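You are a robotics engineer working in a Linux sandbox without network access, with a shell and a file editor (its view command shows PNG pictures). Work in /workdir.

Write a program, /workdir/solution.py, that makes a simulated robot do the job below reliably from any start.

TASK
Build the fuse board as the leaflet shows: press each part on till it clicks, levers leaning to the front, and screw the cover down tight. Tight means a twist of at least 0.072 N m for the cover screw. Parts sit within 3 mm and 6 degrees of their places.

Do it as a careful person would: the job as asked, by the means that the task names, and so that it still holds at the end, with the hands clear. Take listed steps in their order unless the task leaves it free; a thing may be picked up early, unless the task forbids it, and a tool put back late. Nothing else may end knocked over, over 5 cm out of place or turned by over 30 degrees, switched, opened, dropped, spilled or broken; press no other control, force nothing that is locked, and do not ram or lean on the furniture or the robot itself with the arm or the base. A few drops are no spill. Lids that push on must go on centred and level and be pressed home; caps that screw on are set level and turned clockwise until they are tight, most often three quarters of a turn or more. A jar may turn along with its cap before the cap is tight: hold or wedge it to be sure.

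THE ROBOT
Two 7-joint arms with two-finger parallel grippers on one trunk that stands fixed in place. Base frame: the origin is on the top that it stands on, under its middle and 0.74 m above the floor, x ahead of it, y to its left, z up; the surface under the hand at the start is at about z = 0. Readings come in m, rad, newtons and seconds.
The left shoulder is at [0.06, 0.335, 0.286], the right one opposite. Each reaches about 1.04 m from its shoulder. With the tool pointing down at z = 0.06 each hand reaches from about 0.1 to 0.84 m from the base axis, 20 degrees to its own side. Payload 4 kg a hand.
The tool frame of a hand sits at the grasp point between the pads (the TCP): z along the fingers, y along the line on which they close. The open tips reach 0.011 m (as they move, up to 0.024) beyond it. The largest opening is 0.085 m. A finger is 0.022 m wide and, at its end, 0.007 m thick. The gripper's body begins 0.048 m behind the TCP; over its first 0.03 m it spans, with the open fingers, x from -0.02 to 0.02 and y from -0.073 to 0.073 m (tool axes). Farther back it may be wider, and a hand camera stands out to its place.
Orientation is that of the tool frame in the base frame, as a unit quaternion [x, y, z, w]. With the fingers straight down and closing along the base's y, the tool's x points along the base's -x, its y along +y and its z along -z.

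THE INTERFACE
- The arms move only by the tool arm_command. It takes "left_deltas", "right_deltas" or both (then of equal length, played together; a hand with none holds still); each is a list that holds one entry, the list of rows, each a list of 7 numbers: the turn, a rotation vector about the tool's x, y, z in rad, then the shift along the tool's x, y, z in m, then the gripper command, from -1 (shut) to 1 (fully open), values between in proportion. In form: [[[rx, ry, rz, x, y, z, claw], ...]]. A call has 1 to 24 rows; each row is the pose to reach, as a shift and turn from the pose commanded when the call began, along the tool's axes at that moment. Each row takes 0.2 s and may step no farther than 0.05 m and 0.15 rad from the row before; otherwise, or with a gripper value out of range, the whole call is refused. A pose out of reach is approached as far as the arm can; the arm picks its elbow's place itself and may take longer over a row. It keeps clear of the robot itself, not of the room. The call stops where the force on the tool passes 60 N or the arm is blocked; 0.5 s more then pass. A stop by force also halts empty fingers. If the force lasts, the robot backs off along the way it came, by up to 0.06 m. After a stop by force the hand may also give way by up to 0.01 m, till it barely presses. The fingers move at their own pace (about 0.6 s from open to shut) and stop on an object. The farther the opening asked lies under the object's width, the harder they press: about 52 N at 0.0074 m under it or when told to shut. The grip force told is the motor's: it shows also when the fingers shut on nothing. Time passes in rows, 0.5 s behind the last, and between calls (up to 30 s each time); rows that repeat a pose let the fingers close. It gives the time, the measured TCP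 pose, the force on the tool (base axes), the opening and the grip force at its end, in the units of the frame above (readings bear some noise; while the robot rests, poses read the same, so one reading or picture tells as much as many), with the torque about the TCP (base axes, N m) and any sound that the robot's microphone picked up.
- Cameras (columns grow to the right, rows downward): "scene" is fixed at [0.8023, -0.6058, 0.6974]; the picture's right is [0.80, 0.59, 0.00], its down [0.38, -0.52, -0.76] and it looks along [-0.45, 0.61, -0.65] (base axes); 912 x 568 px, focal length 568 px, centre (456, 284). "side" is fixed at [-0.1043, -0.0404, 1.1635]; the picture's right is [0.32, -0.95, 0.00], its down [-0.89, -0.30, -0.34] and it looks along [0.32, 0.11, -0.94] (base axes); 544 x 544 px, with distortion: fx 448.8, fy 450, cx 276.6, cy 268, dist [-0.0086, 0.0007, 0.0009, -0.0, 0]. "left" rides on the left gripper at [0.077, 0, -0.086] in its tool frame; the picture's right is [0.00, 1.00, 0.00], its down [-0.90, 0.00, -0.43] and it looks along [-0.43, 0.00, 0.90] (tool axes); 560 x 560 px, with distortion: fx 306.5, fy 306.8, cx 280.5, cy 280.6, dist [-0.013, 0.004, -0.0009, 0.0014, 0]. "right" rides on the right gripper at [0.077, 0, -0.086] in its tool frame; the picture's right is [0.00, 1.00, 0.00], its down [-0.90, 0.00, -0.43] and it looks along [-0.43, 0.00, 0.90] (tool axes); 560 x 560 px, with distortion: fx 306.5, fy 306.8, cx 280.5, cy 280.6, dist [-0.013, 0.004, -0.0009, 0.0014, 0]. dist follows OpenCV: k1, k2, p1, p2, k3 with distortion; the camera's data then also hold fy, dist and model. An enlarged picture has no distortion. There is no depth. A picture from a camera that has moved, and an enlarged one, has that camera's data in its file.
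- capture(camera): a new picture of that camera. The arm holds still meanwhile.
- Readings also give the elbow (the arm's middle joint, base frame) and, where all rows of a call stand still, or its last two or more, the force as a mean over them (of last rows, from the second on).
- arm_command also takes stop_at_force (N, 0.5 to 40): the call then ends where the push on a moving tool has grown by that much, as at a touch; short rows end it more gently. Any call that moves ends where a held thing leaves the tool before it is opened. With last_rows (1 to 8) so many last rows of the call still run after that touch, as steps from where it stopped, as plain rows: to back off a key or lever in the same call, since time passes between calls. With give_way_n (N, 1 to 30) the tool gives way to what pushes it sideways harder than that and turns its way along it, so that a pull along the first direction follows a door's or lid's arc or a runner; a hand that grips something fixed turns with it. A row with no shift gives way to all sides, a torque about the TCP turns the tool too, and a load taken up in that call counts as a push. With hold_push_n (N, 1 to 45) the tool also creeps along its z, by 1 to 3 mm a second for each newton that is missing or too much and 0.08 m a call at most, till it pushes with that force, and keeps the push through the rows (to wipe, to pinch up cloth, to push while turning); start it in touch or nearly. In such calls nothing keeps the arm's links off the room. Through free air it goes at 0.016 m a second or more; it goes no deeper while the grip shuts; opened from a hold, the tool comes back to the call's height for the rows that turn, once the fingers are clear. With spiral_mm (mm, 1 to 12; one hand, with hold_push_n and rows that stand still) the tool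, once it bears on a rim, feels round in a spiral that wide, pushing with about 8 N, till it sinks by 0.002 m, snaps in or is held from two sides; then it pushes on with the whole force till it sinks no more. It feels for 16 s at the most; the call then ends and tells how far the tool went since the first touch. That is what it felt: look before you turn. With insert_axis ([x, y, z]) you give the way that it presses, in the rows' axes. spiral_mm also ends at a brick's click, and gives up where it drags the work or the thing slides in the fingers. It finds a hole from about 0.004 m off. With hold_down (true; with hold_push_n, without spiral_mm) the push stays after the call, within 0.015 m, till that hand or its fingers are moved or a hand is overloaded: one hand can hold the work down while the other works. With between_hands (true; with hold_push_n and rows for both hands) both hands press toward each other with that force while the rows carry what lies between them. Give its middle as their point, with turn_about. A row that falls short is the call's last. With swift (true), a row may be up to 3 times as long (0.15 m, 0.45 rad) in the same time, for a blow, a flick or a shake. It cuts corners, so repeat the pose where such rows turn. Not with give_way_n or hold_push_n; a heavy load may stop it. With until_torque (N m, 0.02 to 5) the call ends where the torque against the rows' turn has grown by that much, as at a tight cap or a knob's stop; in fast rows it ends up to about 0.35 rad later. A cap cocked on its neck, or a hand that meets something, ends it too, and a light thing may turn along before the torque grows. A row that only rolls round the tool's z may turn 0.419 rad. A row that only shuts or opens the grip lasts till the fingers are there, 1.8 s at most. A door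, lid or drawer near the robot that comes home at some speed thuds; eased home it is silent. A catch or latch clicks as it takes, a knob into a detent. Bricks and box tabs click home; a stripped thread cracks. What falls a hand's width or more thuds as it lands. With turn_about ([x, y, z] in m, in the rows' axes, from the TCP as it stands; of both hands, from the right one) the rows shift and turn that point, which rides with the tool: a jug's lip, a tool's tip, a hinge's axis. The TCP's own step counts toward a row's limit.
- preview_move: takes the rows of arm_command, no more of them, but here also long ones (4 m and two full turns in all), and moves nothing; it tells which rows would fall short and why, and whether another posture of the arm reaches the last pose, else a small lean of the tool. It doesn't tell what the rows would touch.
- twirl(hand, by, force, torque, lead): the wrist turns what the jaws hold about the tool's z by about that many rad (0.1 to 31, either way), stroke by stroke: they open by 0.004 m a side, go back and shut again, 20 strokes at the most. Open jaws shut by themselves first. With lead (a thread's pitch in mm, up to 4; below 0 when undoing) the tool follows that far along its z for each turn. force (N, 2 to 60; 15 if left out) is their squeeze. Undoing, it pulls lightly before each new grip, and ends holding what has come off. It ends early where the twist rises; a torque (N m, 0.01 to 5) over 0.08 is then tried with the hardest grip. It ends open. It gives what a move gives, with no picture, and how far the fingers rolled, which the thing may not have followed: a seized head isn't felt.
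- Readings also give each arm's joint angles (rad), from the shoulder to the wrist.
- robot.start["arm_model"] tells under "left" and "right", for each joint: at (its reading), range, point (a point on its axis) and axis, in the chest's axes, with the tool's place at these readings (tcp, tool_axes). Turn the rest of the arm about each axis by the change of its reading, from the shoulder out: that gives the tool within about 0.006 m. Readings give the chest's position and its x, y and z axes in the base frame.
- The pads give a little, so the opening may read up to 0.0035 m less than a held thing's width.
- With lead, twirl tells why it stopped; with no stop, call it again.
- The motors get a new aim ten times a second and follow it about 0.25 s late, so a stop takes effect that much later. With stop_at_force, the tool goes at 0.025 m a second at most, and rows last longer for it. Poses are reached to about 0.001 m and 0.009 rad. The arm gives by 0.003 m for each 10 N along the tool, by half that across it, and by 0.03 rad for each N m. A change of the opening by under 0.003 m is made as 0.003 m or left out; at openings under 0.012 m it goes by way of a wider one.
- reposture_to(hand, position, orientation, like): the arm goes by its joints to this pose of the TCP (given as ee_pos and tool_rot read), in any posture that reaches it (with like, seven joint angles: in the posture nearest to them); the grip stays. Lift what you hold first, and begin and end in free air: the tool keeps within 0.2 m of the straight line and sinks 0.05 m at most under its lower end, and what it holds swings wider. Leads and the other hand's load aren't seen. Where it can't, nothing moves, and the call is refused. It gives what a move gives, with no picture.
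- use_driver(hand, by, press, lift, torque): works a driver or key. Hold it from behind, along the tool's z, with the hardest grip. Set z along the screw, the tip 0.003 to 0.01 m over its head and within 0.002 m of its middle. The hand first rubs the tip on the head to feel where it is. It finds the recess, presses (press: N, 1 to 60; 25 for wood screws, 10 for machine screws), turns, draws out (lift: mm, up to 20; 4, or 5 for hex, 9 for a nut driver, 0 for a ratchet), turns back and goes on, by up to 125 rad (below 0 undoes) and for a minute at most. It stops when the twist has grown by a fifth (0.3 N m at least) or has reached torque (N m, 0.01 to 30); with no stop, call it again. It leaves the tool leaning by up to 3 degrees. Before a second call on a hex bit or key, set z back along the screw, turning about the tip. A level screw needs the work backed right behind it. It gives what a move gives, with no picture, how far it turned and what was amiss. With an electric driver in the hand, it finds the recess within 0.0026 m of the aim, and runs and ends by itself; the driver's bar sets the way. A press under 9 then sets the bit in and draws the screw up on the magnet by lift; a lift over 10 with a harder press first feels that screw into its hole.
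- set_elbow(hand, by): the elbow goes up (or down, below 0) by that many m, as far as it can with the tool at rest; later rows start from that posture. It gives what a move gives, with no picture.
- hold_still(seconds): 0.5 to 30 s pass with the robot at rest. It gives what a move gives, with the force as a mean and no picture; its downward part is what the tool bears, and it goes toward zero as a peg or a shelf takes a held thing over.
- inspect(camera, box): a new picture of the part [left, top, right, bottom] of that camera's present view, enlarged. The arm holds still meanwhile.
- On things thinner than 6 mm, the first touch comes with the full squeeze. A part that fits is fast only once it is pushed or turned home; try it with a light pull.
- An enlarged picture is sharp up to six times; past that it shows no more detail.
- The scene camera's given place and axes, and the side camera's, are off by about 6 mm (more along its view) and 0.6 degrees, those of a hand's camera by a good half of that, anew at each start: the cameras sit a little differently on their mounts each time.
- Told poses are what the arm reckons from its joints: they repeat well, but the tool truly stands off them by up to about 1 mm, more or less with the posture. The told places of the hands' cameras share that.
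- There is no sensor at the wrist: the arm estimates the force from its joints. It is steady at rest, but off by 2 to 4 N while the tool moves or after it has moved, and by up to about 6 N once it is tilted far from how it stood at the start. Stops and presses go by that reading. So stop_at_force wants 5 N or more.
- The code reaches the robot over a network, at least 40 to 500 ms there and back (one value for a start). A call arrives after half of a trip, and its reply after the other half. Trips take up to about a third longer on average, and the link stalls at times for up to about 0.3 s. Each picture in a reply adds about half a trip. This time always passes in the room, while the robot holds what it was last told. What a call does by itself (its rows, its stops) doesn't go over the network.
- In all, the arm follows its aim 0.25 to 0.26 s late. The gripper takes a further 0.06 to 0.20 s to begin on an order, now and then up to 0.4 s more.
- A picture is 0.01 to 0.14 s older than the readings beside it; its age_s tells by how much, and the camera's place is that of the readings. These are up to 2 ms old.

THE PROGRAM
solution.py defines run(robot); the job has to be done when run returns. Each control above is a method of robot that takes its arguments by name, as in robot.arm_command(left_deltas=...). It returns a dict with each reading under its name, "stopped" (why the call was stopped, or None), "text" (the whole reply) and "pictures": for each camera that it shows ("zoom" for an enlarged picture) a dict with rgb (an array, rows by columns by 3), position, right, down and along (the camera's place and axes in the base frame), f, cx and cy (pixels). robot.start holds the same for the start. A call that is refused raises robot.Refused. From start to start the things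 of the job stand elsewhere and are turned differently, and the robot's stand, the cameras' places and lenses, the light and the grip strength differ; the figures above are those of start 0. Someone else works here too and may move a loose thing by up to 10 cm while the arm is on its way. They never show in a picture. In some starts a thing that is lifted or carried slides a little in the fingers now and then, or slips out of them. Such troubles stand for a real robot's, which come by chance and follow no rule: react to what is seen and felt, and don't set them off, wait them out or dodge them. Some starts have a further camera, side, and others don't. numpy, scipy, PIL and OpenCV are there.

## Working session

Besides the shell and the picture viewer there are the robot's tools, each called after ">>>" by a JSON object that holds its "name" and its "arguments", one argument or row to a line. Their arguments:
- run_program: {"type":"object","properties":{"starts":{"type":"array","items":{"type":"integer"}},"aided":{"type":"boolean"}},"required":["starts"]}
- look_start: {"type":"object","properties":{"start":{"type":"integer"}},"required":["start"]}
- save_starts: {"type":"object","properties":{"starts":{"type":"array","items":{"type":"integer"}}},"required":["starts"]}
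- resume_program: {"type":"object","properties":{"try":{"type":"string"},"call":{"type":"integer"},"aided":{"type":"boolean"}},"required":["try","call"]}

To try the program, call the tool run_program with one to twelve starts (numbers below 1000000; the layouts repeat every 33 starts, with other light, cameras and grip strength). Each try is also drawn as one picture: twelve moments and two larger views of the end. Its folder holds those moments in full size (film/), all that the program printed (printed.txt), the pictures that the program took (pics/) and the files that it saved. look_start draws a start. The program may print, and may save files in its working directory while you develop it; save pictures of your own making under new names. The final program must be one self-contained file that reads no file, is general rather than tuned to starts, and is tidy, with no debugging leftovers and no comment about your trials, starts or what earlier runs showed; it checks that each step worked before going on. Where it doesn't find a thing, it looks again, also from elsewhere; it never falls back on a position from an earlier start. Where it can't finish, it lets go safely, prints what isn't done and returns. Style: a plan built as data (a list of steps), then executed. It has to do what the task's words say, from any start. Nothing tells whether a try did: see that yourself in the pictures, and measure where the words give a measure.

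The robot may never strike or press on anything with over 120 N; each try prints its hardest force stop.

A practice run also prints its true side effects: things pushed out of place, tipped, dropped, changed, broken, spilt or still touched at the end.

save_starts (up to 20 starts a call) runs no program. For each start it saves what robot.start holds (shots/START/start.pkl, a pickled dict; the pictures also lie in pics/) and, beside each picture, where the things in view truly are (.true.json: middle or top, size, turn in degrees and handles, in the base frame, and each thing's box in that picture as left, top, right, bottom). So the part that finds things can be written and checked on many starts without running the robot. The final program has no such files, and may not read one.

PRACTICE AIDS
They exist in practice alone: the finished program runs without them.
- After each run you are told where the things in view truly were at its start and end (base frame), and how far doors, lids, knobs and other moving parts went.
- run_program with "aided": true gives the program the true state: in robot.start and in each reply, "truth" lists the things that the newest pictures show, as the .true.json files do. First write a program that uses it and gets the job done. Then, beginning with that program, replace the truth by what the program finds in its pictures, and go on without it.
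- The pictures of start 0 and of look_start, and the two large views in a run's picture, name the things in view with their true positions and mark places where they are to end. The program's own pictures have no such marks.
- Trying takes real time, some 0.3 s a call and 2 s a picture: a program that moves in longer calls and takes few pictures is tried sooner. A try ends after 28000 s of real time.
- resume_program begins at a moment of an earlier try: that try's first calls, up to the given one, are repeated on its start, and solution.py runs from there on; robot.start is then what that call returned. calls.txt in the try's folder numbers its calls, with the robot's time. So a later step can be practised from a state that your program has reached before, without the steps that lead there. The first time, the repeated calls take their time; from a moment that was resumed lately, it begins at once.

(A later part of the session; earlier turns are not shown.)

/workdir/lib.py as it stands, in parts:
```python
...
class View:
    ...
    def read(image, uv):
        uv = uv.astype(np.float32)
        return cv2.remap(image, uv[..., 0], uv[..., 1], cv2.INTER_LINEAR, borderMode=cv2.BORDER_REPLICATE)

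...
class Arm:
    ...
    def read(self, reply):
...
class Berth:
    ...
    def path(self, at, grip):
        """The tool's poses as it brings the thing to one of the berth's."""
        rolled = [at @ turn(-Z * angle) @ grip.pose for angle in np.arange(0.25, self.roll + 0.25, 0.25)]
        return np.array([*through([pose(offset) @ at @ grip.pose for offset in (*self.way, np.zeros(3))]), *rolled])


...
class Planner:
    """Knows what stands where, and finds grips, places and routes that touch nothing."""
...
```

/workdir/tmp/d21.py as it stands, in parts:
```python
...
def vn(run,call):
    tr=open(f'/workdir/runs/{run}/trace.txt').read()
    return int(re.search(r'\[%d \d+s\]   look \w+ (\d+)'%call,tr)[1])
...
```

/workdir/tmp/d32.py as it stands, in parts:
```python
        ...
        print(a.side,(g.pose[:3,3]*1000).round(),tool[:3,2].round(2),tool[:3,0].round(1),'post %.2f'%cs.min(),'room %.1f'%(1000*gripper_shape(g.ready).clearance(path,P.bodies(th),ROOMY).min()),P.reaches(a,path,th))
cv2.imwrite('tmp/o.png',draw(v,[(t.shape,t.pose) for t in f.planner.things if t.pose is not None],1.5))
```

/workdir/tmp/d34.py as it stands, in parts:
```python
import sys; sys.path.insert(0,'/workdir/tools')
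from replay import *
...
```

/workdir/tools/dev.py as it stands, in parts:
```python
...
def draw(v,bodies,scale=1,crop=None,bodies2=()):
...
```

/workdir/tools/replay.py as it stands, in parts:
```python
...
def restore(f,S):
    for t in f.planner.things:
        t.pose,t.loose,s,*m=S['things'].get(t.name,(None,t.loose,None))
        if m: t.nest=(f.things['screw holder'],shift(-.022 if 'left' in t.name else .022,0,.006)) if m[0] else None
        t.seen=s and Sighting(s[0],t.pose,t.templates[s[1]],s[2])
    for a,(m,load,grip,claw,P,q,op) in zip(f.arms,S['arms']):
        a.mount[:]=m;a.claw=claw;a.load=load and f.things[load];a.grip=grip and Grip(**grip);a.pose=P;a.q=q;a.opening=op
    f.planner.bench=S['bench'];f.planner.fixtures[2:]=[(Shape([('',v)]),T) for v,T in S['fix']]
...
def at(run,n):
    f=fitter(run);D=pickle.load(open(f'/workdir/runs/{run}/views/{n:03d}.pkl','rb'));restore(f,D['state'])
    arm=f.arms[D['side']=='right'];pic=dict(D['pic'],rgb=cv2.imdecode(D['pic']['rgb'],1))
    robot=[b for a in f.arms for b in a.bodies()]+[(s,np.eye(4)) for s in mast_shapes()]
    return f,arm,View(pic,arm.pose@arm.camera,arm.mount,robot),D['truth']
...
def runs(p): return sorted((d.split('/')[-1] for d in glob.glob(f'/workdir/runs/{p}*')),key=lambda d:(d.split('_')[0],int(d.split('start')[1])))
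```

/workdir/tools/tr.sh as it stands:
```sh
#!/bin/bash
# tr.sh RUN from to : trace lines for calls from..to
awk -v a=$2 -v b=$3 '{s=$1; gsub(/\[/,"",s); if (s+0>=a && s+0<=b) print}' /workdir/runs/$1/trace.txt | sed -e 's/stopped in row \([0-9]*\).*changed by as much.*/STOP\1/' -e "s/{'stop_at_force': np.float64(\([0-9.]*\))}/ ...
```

```bash
cd /workdir
for s in 10 7 2; do echo == $s; W=170 tools/tr.sh 053_start$s 50 130 | grep -v "look \|mv [0-9]* \|NONE" | head -28; done
```

```text
== 10
[53 167s] approach 0.7s ('right', 9, 0.09, 15)
[55 167s] sight left screw 0.85
[61 180s] ## INJECTED drop of left screw
[70 197s] find 0.6s left screw:0.76@[387.5 136.2 3.6]
[71 197s] find 0.2s left screw:0.43@[387.4 131.8 3.6]
[71 197s] approach 0.3s None
[76 215s] find 0.6s left screw:0.73@[260.1 -25. 3.6]
[77 215s] find 0.1s left screw:0.63@[250.6 -24.7 3.6]
[77 215s] ## no way to take the left screw is found
[79 219s] approach 0.5s None
[82 233s] find 0.5s left screw:0.47@[159.6 185.8 3.6]
[83 233s] find 0.2s left screw:0.45@[160.3 174.7 3.6]
[83 233s] ## no way to take the left screw is found
[85 236s] approach 0.3s None
[87 244s] find 0.7s left screw:0.85@[371.5 -30.6 3.6]
[90 247s] find 0.7s left screw:0.62@[384.5 39.3 3.6]
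[91 247s] find 0.2s left screw:0.50@[383.1 50.2 3.6]
[91 247s] ## no way to take the left screw is found
[93 250s] approach 0.4s None
[96 262s] find 0.6s left screw:0.35@[368.9 42.8 10. ]
[97 262s] find 0.3s left screw:0.38@[362.7 22.2 10. ]
[102 274s] find 0.7s left screw:0.77@[219.2 -12.5 3.6]
[103 274s] find 0.2s left screw:0.40@[241.3 -8. 10. ]
[106 282s] find 0.6s left screw:0.57@[166.1 259.6 3.6]
[107 282s] find 0.1s left screw:0.42@[166.3 279.1 3.6]
[112 294s] find 0.6s left screw:0.37@[369.8 222.3 10. ]
[124 318s] find 0.7s left screw:0.56@[384.8 38.7 3.6]
[127 322s] find 0.6s left screw:0.88@[384.7 54.8 3.6]
== 7
[52 164s] approach 1.2s ('right', 9, 0.0, 0)
[54 164s] sight left screw 0.82
[60 175s] ## INJECTED drop of left screw
[65 180s] find 0.7s left screw:0.55@[427. 171.4 10. ]
[77 203s] find 0.6s left screw:0.64@[193.7 196.2 3.6]
[78 203s] find 0.1s left screw:0.76@[194.3 200.9 3.6]
[78 203s] approach 0.1s None
[83 222s] find 0.6s left screw:0.40@[209.2 174.8 10. ]
[84 222s] find 0.2s left screw:0.36@[212.4 175.3 10. ]
[86 224s] find 0.6s left screw:0.36@[209.5 176.8 10. ]
[93 240s] find 0.5s left screw:0.73@[306.4 250.5 3.6]
[101 260s] find 0.7s left screw:0.40@[-90.3 312.7 3.6]
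[108 273s] find 0.6s left screw:0.79@[194.5 197.1 3.6]
[115 288s] find 0.8s left screw:0.48@[206.5 -4.9 10. ]
[116 288s] find 0.2s left screw:0.41@[213.1 0.1 3.6]
[125 308s] find 0.6s left screw:0.77@[273.9 250.4 3.6]
[126 308s] find 0.1s left screw:0.56@[275.3 250.3 3.6]
[126 308s] ## no way to take the left screw is found
[128 312s] approach 0.3s None
== 2
[51 156s] sight left screw 0.91
[57 167s] ## INJECTED drop of left screw
[64 181s] r reposture_to 0 [622.7 -448.1 535.3] F [-0.8 -0.9 -1.2] op 85.1 g 0.0 q [-0.2 0.2 0. 1. 0. 1.3 0. ]
[67 186s] find 0.7s left screw:0.40@[215.8 78.6 10. ]
[73 198s] find 0.7s left screw:0.80@[319.7 192.8 10. ]
[74 198s] find 0.3s left screw:0.50@[331.9 189. 3.6]
[74 198s] approach 0.2s None
[78 214s] approach 0.2s ('left', 56, 0.0, 0)
[79 214s] find 0.2s cover:0.85@[412.1 334.6 25. ]
[84 222s] in hand 0.1s cover support 0.81 [-0.5 -0.2 0.2] [-0.1 0.1 -0.1]
[88 229s] in hand 0.5s cover support 0.74 [-0.6 -0.3 0.1] [-0.1 0.1 -0.1]
[94 240s] find 0.2s cover:0.75@[500.8 335.6 25. ]
[97 250s] approach 0.4s ('right', 9, 1.81, 38)
[104 264s] find 0.6s left screw:0.57@[421.1 -3.8 3.6]
[110 275s] find 0.7s left screw:0.50@[417.2 81.1 10. ]
[111 275s] find 0.1s left screw:0.36@[418.9 78.6 10. ]
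[116 287s] find 0.7s left screw:0.49@[396.9 262.3 3.6]
[122 300s] find 0.8s left screw:0.84@[194.6 118.1 3.6]
[126 308s] find 0.7s left screw:0.36@[213.8 72.4 10. ]
```

```bash
cd /workdir; cat > tmp/d35.py <<'EOF'
import sys; sys.path.insert(0,'/workdir/tools')
from replay import *
ims=[]
for run in runs('053'):
    L=open(f'runs/{run}/trace.txt').read().split('\n')
    for i,l in enumerate(L):
        if 'INJECTED' in l:
            n=next(int(x.split()[-1]) for x in L[i:] if ' look ' in x)
            f,arm,v,T=at(run,n); H=f.things['screw holder']
            im=draw(v,[],3,(H.middle,200)); cv2.putText(im,f'{run} {n} {l.split()[-2]}',(5,20),0,0.6,(0,0,255),2); ims.append(im)
while len(ims)%5: ims.append(ims[0]*0)
cv2.imwrite('tmp/o.png',np.vstack([np.hstack(ims[i:i+5]) for i in range(0,len(ims),5)]))
EOF
python tmp/d35.py
```

```text
(no output)
```

View /workdir/tmp/o.png

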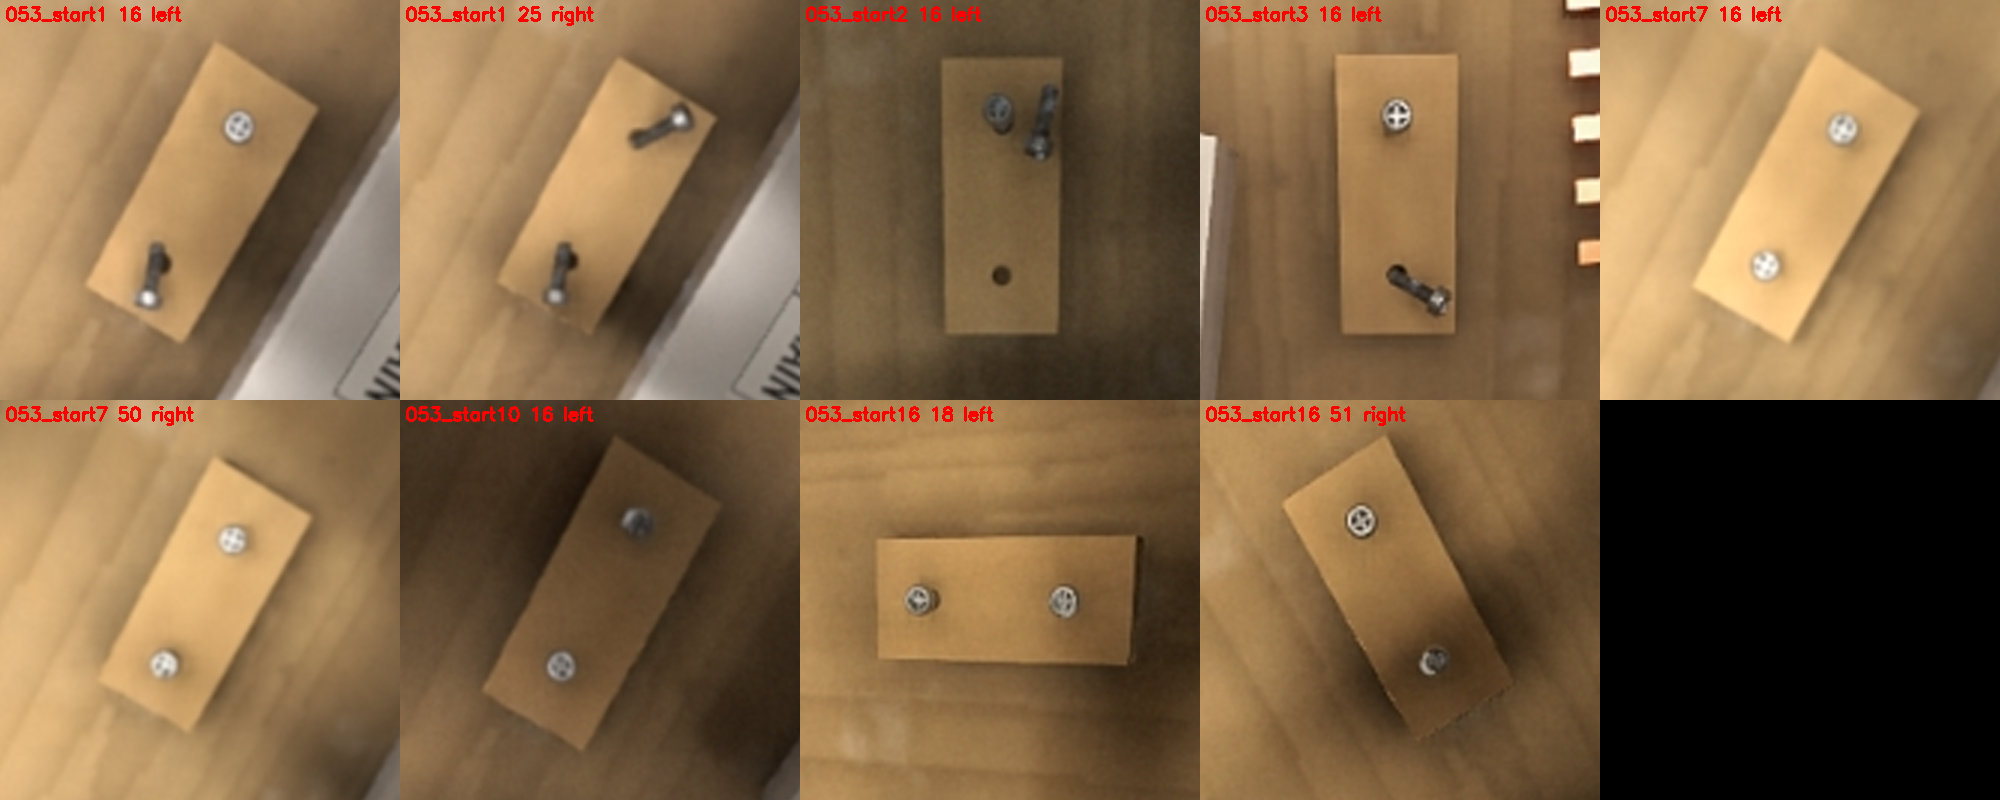

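```bash
cd /workdir; sed -n 30,220p src/a_geometry.py
```

```text
    v = np.asarray(v, float)
    return v / (np.linalg.norm(v, axis=-1, keepdims=True) + 1e-12)


def pose(position=(0, 0, 0), rotation=None):
    T = np.eye(4)
    T[:3, 3] = position
    if rotation is not None:
        T[:3, :3] = rotation
    return T


def shift(x=0.0, y=0.0, z=0.0):
    return pose((x, y, z))


def turn(rotvec):
    return pose(rotation=cv2.Rodrigues(np.asarray(rotvec, float))[0])


def inv(T):
    return pose(-T[:3, :3].T @ T[:3, 3], T[:3, :3].T)


def apply(T, points):
    return np.asarray(points) @ T[:3, :3].T + T[:3, 3]


def rotvec(T):
    return Rotation.from_matrix(T[:3, :3]).as_rotvec()


def nudge(T, step):
    """T shifted by step[:3] and turned by step[3:], along its own axes."""
    return T @ pose(step[:3]) @ turn(step[3:])


def gap(A, B):
    """The distance and the angle between two poses."""
    D = inv(A) @ B
    return np.linalg.norm(D[:3, 3]), np.linalg.norm(rotvec(D))


def between(A, B, share):
    return pose(A[:3, 3] + share * (B[:3, 3] - A[:3, 3]), (A @ turn(share * rotvec(inv(A) @ B)))[:3, :3])


def line(A, B, step, twist=0.1):
    """Evenly spaced poses from A to B, without A."""
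    count = max(1, math.ceil(max(np.divide(gap(A, B), (step, twist))) - 1e-6))
    return np.array([between(A, B, (i + 1) / count) for i in range(count)])


def raised(T, height):
    return shift(z=height) @ T


def yaw_of(T):
    return math.atan2(T[1, 0], T[0, 0])


def grid(*axes):
    return np.stack(np.meshgrid(*axes, indexing="ij"), -1).reshape(-1, len(axes))


# ---------------------------------------------------------------- shapes made of convex solids

def block(colour, xs, ys, zs):
    return colour, grid(xs, ys, zs) * MM


def hull(colour, *solids):
    return colour, np.vstack([points for _, points in solids])


def prism(colour, xs, profile):
    return colour, np.array([(x, y, z) for x in xs for y, z in profile]) * MM


def rod(colour, x, y, radii, zs, sides=16):
    """A round solid about z with one radius, or with one for each height."""
    angles = (np.arange(sides) + 0.5) * 2 * math.pi / sides
    rings = zip(np.broadcast_to(radii, len(zs)), zs)
    return colour, np.array([(x + r * math.cos(a), y + r * math.sin(a), z) for r, z in rings for a in angles]) * MM


def both(half, middle=0.0):
    return middle - half, middle + half


class Shape:
    """A rigid thing as coloured convex solids: it can be hit with rays, sampled and kept clear of."""

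    def __init__(self, solids):
        self.vertices = np.vstack([points for _, points in solids])
        planes, owners, edges, base = [], [], [], 0
        for index, (_, points) in enumerate(solids):
            shell = ConvexHull(points)
            _, first, face = np.unique(np.round(shell.equations, 5) + 0.0, axis=0, return_index=True, return_inverse=True)
            planes.append(shell.equations[first])
            owners += [index] * len(first)
            for a, (corners, neighbours) in enumerate(zip(shell.simplices, shell.neighbors)):
                edges += [np.delete(corners, k) + base for k, b in enumerate(neighbours) if face[a] < face[b]]
            base += len(points)
        self.planes, self.edges = np.vstack(planes), np.array(edges)
        self.owner = np.array(owners)
        self.starts = np.searchsorted(self.owner, np.arange(len(solids)))
        self.colours = np.array([solids[i][0] for i in owners] + ["none"])
        self.low, self.high = self.vertices.min(0), self.vertices.max(0)
        self.middle = (self.low + self.high) / 2
        self.radius = np.linalg.norm(self.vertices - self.middle, axis=1).max()

    def distance(self, points):
        """A lower bound for how far each point is from the shape; below zero inside it."""
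        heights = points.astype(np.float32) @ self.planes[:, :3].T.astype(np.float32) + self.planes[:, 3].astype(np.float32)
        return np.maximum.reduceat(heights, self.starts, axis=1).min(1)

    def beyond(self, points):
        """How far each point lies outside the shape's bounding box."""
        return (np.abs(points - self.middle) - (self.high - self.low) / 2).max(-1)

    @cached_property
    def envelope(self):
        """The shape with its hollows filled."""
        return Shape([("", self.vertices[ConvexHull(self.vertices).vertices])])

    @cached_property
    def skin(self):
        """The corners, and points along the edges."""
        a, b = self.vertices[self.edges].transpose(1, 0, 2)
        counts = np.sqrt(np.linalg.norm(b - a, axis=1) / MM).astype(int)
        inner = [np.linspace(p, q, count + 1)[1:-1] for p, q, count in zip(a, b, counts) if count > 1]
        return np.vstack([self.vertices, *inner])

    def clearance(self, poses, bodies, limit):
        """For each of the shape's poses, how far it is from the nearest of the bodies; limit where that is farther."""
        gaps = np.full(len(poses), limit)
        for other, T in bodies:
            local = np.linalg.inv(T) @ poses
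            near = np.flatnonzero(other.beyond(local[:, :3, :3] @ self.middle + local[:, :3, 3]) < self.radius + limit)
            if len(near):
                R, p = local[near, :3, :3], local[near, None, :3, 3]
                for shape, points in ((other, self.skin @ R.transpose(0, 2, 1) + p), (self, (other.vertices - p) @ R)):
                    if (close := shape.beyond(points) < limit).any():
                        np.minimum.at(gaps, near[close.nonzero()[0]], shape.distance(points[close]))
        return gaps

    def lowest(self, poses):
        """The height of the shape's lowest point at each of the poses."""
        return (poses[..., 2, :3] @ self.vertices.T).min(-1) + poses[..., 2, 3]

    def cast(self, eye, targets):
        """First hits of the rays from eye through targets: depth (1 at the target) and face (-1 for a miss)."""
        depths, faces = np.full(len(targets), np.inf), np.full(len(targets), -1)
        near = np.linalg.norm(np.cross(unit(targets - eye), self.middle - eye), axis=1) < self.radius
        if near.any():
            rate = ((targets[near] - eye) @ self.planes[:, :3].T).astype(np.float32)
            rate[np.abs(rate) < 1e-9] = 1e-9
            t = -(self.planes[:, :3] @ eye + self.planes[:, 3]).astype(np.float32) / rate
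            entries = np.where(rate < 0, t, -np.inf)
            enter = np.maximum.reduceat(entries, self.starts, axis=1)
            leave = np.minimum.reduceat(np.where(rate > 0, t, np.inf), self.starts, axis=1)
            enter[(enter > leave) | (enter < 0)] = np.inf
            depths[near] = enter.min(1)
            faces[near] = np.where(self.owner == enter.argmin(1)[:, None], entries, -np.inf).argmax(1)
        return depths, np.where(np.isfinite(depths), faces, -1)

    def edge_points(self, spacing):
        """Points along all edges, and the direction of the edge at each."""
        a, b = self.vertices[self.edges].transpose(1, 0, 2)
        length = np.linalg.norm(b - a, axis=1)
        count = np.where(length < 0.8 * MM, 0, np.ceil(length / spacing)).astype(int)
        edge = np.repeat(np.arange(len(count)), count)
        share = (np.arange(len(edge)) - np.repeat(np.cumsum(count) - count, count) + 0.5) / count[edge]
        return a[edge] + share[:, None] * (b - a)[edge], unit(b - a)[edge], (length / np.maximum(count, 1))[edge] / spacing

    def outline(self, eye, spacing):
        """The edge points that show from eye, their directions, and how much of an edge each one stands for."""
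        points, along, weight = self.edge_points(spacing)
        reach = np.linalg.norm(points - eye, axis=1)
        aside = unit(np.cross(points - eye, along)) * 0.1 * MM
        (near, one), (far, two) = self.cast(eye, points + aside), self.cast(eye, points - aside)
        seen = ((1 - np.maximum(near, far)) * reach < 0.5 * MM) & ((np.minimum(near, far) - 1) * reach < 3 * MM)
        bend = np.einsum("ij,ij->i", self.planes[one, :3], self.planes[two, :3])
        step = np.abs(np.minimum(near, 9) - np.minimum(far, 9)) * reach > 3 * MM
        seen &= step | (bend < 0.7) | (self.colours[one] != self.colours[two])
        return points[seen], along[seen], weight[seen]
```

```bash
cd /workdir && cat tmp/cfg.txt && wc -l src/*.py
```

```text
dict(steps=[0,14,15],drop={'left screw':1,'right screw':1})
   216 src/a_geometry.py
   118 src/b_chain.py
   108 src/c_shapes.py
    43 src/c_shapes_robot.py
   155 src/d_vision.py
   170 src/d_vision_search.py
   119 src/e_things.py
   154 src/f_arm.py
   344 src/g_planner.py
    90 src/h_pilot.py
   257 src/i_scout.py
   220 src/j_hands.py
   284 src/k_fitter.py
    61 src/z_plan.py
  2339 total
```

```bash
cd /workdir && cat src/i_scout.py
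```

```text
# ---------------------------------------------------------------- looking

BOARD_TOP = 465                     # mm: how high the board at the back of the bench may be
WIDE_VIEWS = [                      # arm, camera's place, what it looks at, heading in degrees
    (1, (0.35, -0.11, 0.572), (0.28, -0.1, 0), 15), (1, (0.47, -0.22, 0.59), (0.5, -0.22, 0), 10),
    (1, (0.37, -0.41, 0.572), (0.3, -0.38, 0), -15), (0, (0.36, 0.52, 0.572), (0.28, 0.53, 0), 25),
    (0, (0.46, 0.42, 0.59), (0.48, 0.42, 0), 10), (0, (0.35, 0.16, 0.572), (0.28, 0.15, 0), -20),
    (0, (0.55, 0.08, 0.6), (0.78, 0, 0), -20)]
FOUND = 0.33                        # the grade from which a sighting counts
TRUST = 0.08                        # by how much a new idea of a thing's pose has to beat the old one, or an odd way up a usual one
RAW_SPREAD = np.array([8 * MM, 8 * MM, 8 * MM, 0.02, 0.02, 0.04])       # the errors of a view before calibration
VIEW_SPREAD = np.array([1.5 * MM, 1.5 * MM, MM, 0.004, 0.004, 0.006])   # and after it
GRIP_SPREAD = np.array([3 * MM, 0.8 * MM, 3 * MM, 0.012, 0.1, 0.012])
PLACE_SPREAD = np.array([2 * MM, 1.5 * MM, 2 * MM, 0.015, 0.03, 0.015])


class Scout:
    """Keeps the poses of the things up to date from the hands' pictures."""

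    def __init__(self, planner, pilot):
        self.planner, self.pilot, self.box = planner, pilot, planner.box

    def look(self, arm, at=None, span=0.0):
        """A view from an arm's camera; enlarged to span around a point, if one is given."""
        robot = [body for each in self.planner.arms for body in each.bodies()] + [(shape, np.eye(4)) for shape in mast_shapes()]
        return View(arm.picture(at, span), arm.pose @ arm.camera, arm.mount, robot)

    def vacant(self, thing, at, *without):
        """Whether a thing at a pose would be clear of all else that is known."""
        others = [(shape.envelope, T) for shape, T in self.planner.bodies(thing, *without)]
        return thing.shape.clearance(at[None], others, SNUG)[0] > -3.5 * MM

    def note(self, thing, seen):
        thing.pose, thing.seen = seen.pose, seen
        for other in self.planner.things:
            if other.nest and other.nest[0] is thing:
                other.pose = seen.pose @ other.nest[1]

    def find(self, things, areas, views, fallen=True):
        """Searches areas (view, middle, span) for things and gives each its best sighting that is vacant. Tells those found."""
        sightings, bodies = [], self.planner.bodies(*things)
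        for view, middle, span in areas:
            plans = cache(partial(Plan, view, middle=middle, span=span, bodies=bodies))
            for thing in things:
                for way_up, template in enumerate(thing.templates[:None if fallen else len(thing.rests)]):
                    known = [(thing.pose, TRUST)] if thing.pose is not None and thing.template_at(thing.pose) is template else []
                    for guess, trust in known + [(guess, 0) for guess in plans(template.cell).search(template, 8 if thing.small else 3)]:
                        gaps = (gap(guess, seen.pose) for _, seen, other in sightings if other is thing)
                        if self.vacant(thing, guess, *things) and not any(far < 2 * template.cell and angle < 0.12 for far, angle in gaps):
                            familiar = thing.pose is not None and np.linalg.norm(apply(guess, thing.shape.middle) - thing.middle) < 0.012
                            seen = examine(template, guess, views, bodies, 2 * template.cell, familiar)
                            sightings.append((seen.grade + trust - TRUST * (way_up >= len(thing.rests)), seen, thing))
        missing = list(things)
        for _, seen, thing in sorted(sightings, key=lambda entry: -entry[0]):
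            if thing in missing and seen.grade > FOUND and self.vacant(thing, seen.pose, *missing):
                self.note(thing, seen)
                missing.remove(thing)
        return [thing for thing in things if thing not in missing]

    def refine(self, thing, views):
        """Fits a thing that has been found more closely, and checks which way round it is."""
        bodies = self.planner.bodies(thing)
        seen = examine(thing.seen.template, thing.pose, views, bodies)
        if template := thing.template_at(turned := thing.reversed(seen.pose)):
            strict = partial(examine, views=views, bodies=bodies, familiar=False)
            if strict(template, turned).grade > strict(seen.template, seen.pose).grade + TRUST:
                seen = examine(template, turned, views, bodies)
        if seen.grade > FOUND:
            self.note(thing, seen)
        return seen

    def sight(self, thing, view, spread, reaches, aside=(0,)):
        """A fixed thing as one view shows it, with all the errors of that view: the best of the fits that start so many mm aside."""
        starts, bodies = [nudge(thing.pose, step) for step in steps(x=aside, y=aside)], self.planner.bodies(thing)
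        return max((fit(thing.shape, start, [view], start, spread, reaches, bodies) for start in starts), key=lambda seen: seen.support)

    def calibrate(self, views):
        """Finds how the cameras truly sit on the hands, from (arm, view) of the box."""
        for reaches, aside in (((10, 6, 3, 2), (0, -8, 8)), ((3, 2, 1), (0, -3, 3)), ((2, 1), (0,))):
            fits = [(arm, view, self.sight(self.box, view, RAW_SPREAD, np.array(reaches) * MM, aside)) for arm, view in views
                    if view.shows(apply(self.box.pose, self.box.shape.vertices)).mean() > 0.6]
            sightings = [(arm.side, view.told, inv(view.pose) @ seen.pose, seen.doubt) for arm, view, seen in fits if seen.support > 0.45]
            self.box.pose = calibrate(self.box.pose, sightings, {arm.side: arm.mount for arm in self.planner.arms})

    def fence(self, floor, *solids):
        """Keeps the hands above a floor, and away from the mast and from solids in the frame of the box."""
        self.planner.floor = floor
        self.planner.fixtures = [(shape, np.eye(4)) for shape in mast_shapes()] + [(Shape([solid]), self.box.pose) for solid in solids]

    def sweep(self):
        """Looks over the bench from high up, and finds the box. Gives (arm, view, what it looks at) for each picture."""
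        arms, shots, boxes = self.planner.arms, [], []
        for arm in arms:
            arm.claw = FULL_OPENING
            arm.rise(max(BOARD_TOP * MM + 0.035 - arm.pose[2, 3], 0))
        self.fence(BOARD_TOP * MM - 0.01)
        for index, eye, target, heading in WIDE_VIEWS:
            if self.pilot.travel(arms[index], eye_pose(eye, target, heading * DEG)):
                shots.append((arms[index], view := self.look(arms[index]), np.array(target)))
                if self.find([self.box], [(view, np.array(target), 0.32)], [view]):
                    boxes.append(self.box.seen)
        if not boxes:
            raise Snag("the box isn't found")
        self.note(self.box, max(boxes, key=lambda seen: seen.grade * seen.shown))
        return shots

    def circle(self):
        """Looks at the box closely with each hand, from several sides. Gives (arm, view) for each picture."""
        shots = []
        for arm, angle in itertools.product(self.planner.arms, (-85, 85, 0)):
            bearing = math.atan2(*(self.box.middle - arm.chain.shoulder)[1::-1])
            if self.pilot.overlook([arm], self.box.middle, 0.25, bearing + (angle + np.array([0, -15, 15])) * DEG):
                shots.append((arm, self.look(arm)))
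        return shots

    def survey(self):
        """Calibrates the cameras on the box, finds all things, and fences off the board behind them and the wall at their side."""
        planner, shots = self.planner, self.sweep()
        self.fence(0.11, board := block("", both(1500), (420, 620), (0, BOARD_TOP)), block("", both(350), (190, 420), (0, 280)))
        self.calibrate(close := [shot[:2] for shot in shots] + self.circle())
        behind = apply(self.box.pose, (0, 0.32, 0.1))
        if arm := self.pilot.overlook(planner.arms, behind, 0.52):
            shots.append((arm, self.look(arm), behind))
        self.fence(0.3, board)
        views, areas = [view for _, view, *_ in close + shots[-1:]], [(view, target, 0.32) for _, view, target in shots]
        wanted = [thing for thing in planner.things if thing is not self.box and thing.rests]
        leaflet, *others = sorted(wanted, key=lambda thing: -thing.shape.radius)
        if not self.find([leaflet], [(view, behind, 0.18) for view, *_ in areas[-4:]], views):
            self.search(leaflet, behind)
        slid = (examine(leaflet.seen.template, nudge(leaflet.pose, step), views, planner.bodies(leaflet), 8 * MM)
                for step in steps(x=range(-72, 73, 12)))
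        self.note(leaflet, max(slid, key=lambda seen: seen.grade))
        for group in (others[:1], others[1:]):
            self.find(group, areas, views, fallen=False)
        points = np.vstack([apply(thing.pose, (thing.bulk or thing.shape).vertices) for thing in planner.things if thing.pose is not None])
        points = apply(inv(self.box.pose), np.vstack([points, np.zeros(3), *(0.75 * arm.chain.shoulder for arm in planner.arms)]))
        planner.bench = ConvexHull(apply(self.box.pose, grid(*zip(points.min(0), points.max(0))))[:, :2]).equations
        left = points[:, 0].min() / MM - 150
        self.fence(0.0, board, block("", (left - 300, left), both(1500), (0, 1500)))
        for thing in others:
            if thing.pose is None:
                self.search(thing)
            else:
                self.refine(thing, views)

    def confirm(self, arm, thing, view):
        """Whether a thing that has just been found holds good in a second picture: an enlarged one if it is small, else one from aslant."""
        middle, radius, views = thing.middle, thing.shape.radius, [view]
        if thing.small:
            views = [self.look(arm, middle, 0.04)]
        elif self.pilot.aim([arm], middle, 0.2 + 1.2 * radius, [(sight, abs(sight @ thing.pose[:3, 1])) for sight in sight_lines(35, 8)]):
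            views.append(self.look(arm))
        thing.pose = None
        return bool(self.find([thing], [(each, middle, radius + 0.012) for each in views], views)) and thing.seen.grade > 1.3 * FOUND

    def spy(self, thing, place):
        """Whether a lost thing is found around a place. The hands keep high enough to pass over it."""
        planner, floor = self.planner, self.planner.floor
        planner.floor, found = max(floor, 0.09), False
        with suppress(Snag):
            if arm := self.pilot.overlook([arm for arm in planner.arms if not arm.load], place, 0.28 + 1.2 * thing.shape.radius):
                self.review(view := self.look(arm), thing)
                found = self.find([thing], [(view, place, 0.22)], [view]) and self.confirm(arm, thing, view)
        planner.floor, thing.pose = floor, thing.pose if found else None
        return found

    def search(self, thing, start=None):
        """Looks for a thing from many places, first near to start or to where it was last."""
        if start is None:
            known = [each.middle for each in self.planner.things if each.pose is not None]
            start = np.median(known, axis=0) if thing.pose is None else thing.middle
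        nest, thing.pose, thing.nest = thing.nest, None, None
        places, bench = grid(*(np.arange(low, high, 0.2) for low, high in BENCH.T), [0.02]), self.planner.bench
        if bench is not None:
            places = places[(places[:, :2] @ bench[:, :2].T + bench[:, 2]).max(1) < 0.12]
        places = places[np.argsort(np.linalg.norm(places - start, axis=1))]
        if any(self.spy(thing, place) for place in [start * (1, 1, 0) + 0.02 * Z, *places, *places[:16] + (0.07, 0.07, 0)]):
            return
        if not (nest and self.stands(thing, nest[0].pose @ nest[1])):
            raise Stuck(f"the {thing.name} can't be found")
        thing.nest = nest

    def stands(self, thing, at, arm=None):
        """Whether a small thing is seen to stand at a pose: by an arm from where that is, or else from other sides."""
        idle = [each for each in self.planner.arms if not each.load]
        others = (self.pilot.overlook(idle, apply(at, thing.shape.middle), 0.22, headings) for headings in ALL_ROUND.reshape(3, -1))
        thing.pose = at
        for error, support in (self.centre(arm, thing.shape, at) for arm in itertools.chain([arm], others) if arm):
            if support > 0.45 and np.linalg.norm(error[:3, 3]) < 4 * MM:
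                return True
        thing.pose = None
        return False

    def review(self, view, *without):
        """Checks the loose things that a view shows, and follows those that have been moved."""
        for thing in self.planner.things:
            if thing.loose and thing.pose is not None and thing.seen and thing not in without and view.shows(thing.middle[None])[0]:
                here = examine(thing.seen.template, thing.pose, [view], self.planner.bodies(thing))
                if here.shown > 0.7 and here.grade < 0.7 * FOUND:
                    before = thing.seen
                    if self.find([thing], [(view, thing.middle, 0.13)], [view]) and thing.seen.grade < 1.5 * FOUND:
                        self.note(thing, before)

    def respot(self, arm, thing):
        """Looks anew at a thing on the bench, or at one that stands on another. Tells whether it is in the picture."""
        view = self.look(arm)
        self.review(view, thing)
        if thing.seen:
            found = bool(self.find([thing], [(view, thing.middle, 0.12)], [view]))
            return found and (self.confirm(arm, thing, view) if thing.small else self.refine(thing, [view]).shown > 0.4)
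        if thing.nest:
            self.refine(thing.nest[0], [view])
            view = self.look(arm, thing.middle, 0.04)
        seen = self.sight(thing, view, VIEW_SPREAD * (1, 1, 0, 0, 0, 0), (2 * MM, MM, MM / 2))
        thing.pose = seen.pose
        return seen.support > 0.35

    def centre(self, arm, shape, at):
        """Finds a small round thing at a known height. Gives its shift from a pose, and how well the view bears that out."""
        view = self.look(arm, apply(at, shape.middle), 0.03)
        seen = best_fit(shape, at, [view], pose(at[:3, 3]), np.array([1.5, 1.5, 0, 0, 0, 0]) * MM, steps(x=(-2, 0, 2), y=(-2, 0, 2)), ())
        return seen.pose @ inv(at), seen.support

    def sense_load(self, arm, view):
        """Finds how a held thing sits between the pads. Tells how well the view bears that out."""
        thing = arm.load
        settle = partial(best_fit, thing.shape, thing.pose, [view], arm.pads, GRIP_SPREAD, bodies=self.planner.bodies(thing))
        seen = settle(steps())
        for enough, slides, pitches in ((0.76, (-5, 0, 5), (0,)), (0.58, range(-14, 15, 7), range(-24, 25, 12))):
            if seen.support < enough and (slid := settle(steps(x=slides, z=slides, pitch=pitches))).support > seen.support + 0.12:
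                seen = slid
        kept, turned = (fit(thing.shape, at, [view], arm.pads, GRIP_SPREAD / 3, (1.5 * MM, MM), self.planner.bodies(thing))
                        for at in (seen.pose, thing.reversed(seen.pose)))
        if max(seen.support, kept.support) + 0.06 < turned.support > 0.66:
            seen = turned
        arm.hold(thing, replace(arm.grip, pose=inv(seen.pose) @ arm.pose))
        return seen.support

    def anchor(self, view, thing):
        """Shifts a view so that a fixed thing shows where it is known to be. Gives the shift; None if too little of it shows."""
        seen = self.sight(thing, view, VIEW_SPREAD, (4 * MM, 2 * MM, MM, MM / 2))
        if seen.support < 0.4 or np.linalg.det(seen.doubt) > np.prod(VIEW_SPREAD ** 2) / 500:
            return None
        view.told = (error := thing.pose @ inv(seen.pose)) @ view.told
        return error

    def gauge(self, holder, views, anchor):
        """Fits a held thing as views show it against a fixed one. The first view is the holder's."""
        thing, errors = holder.load, [self.anchor(view, anchor) for view in views]
        own = np.eye(4) if errors[0] is None else errors[0]
        seen = best_fit(thing.shape, own @ thing.pose, [view for view, error in zip(views, errors) if error is not None], own @ holder.pads,
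                        PLACE_SPREAD, [*steps(x=(0, -3, 3)), *steps(z=(-3, 3))], self.planner.bodies(thing))
        if own is errors[0]:
            holder.hold(thing, replace(holder.grip, pose=inv(seen.pose) @ own @ holder.pose))
        return seen
```

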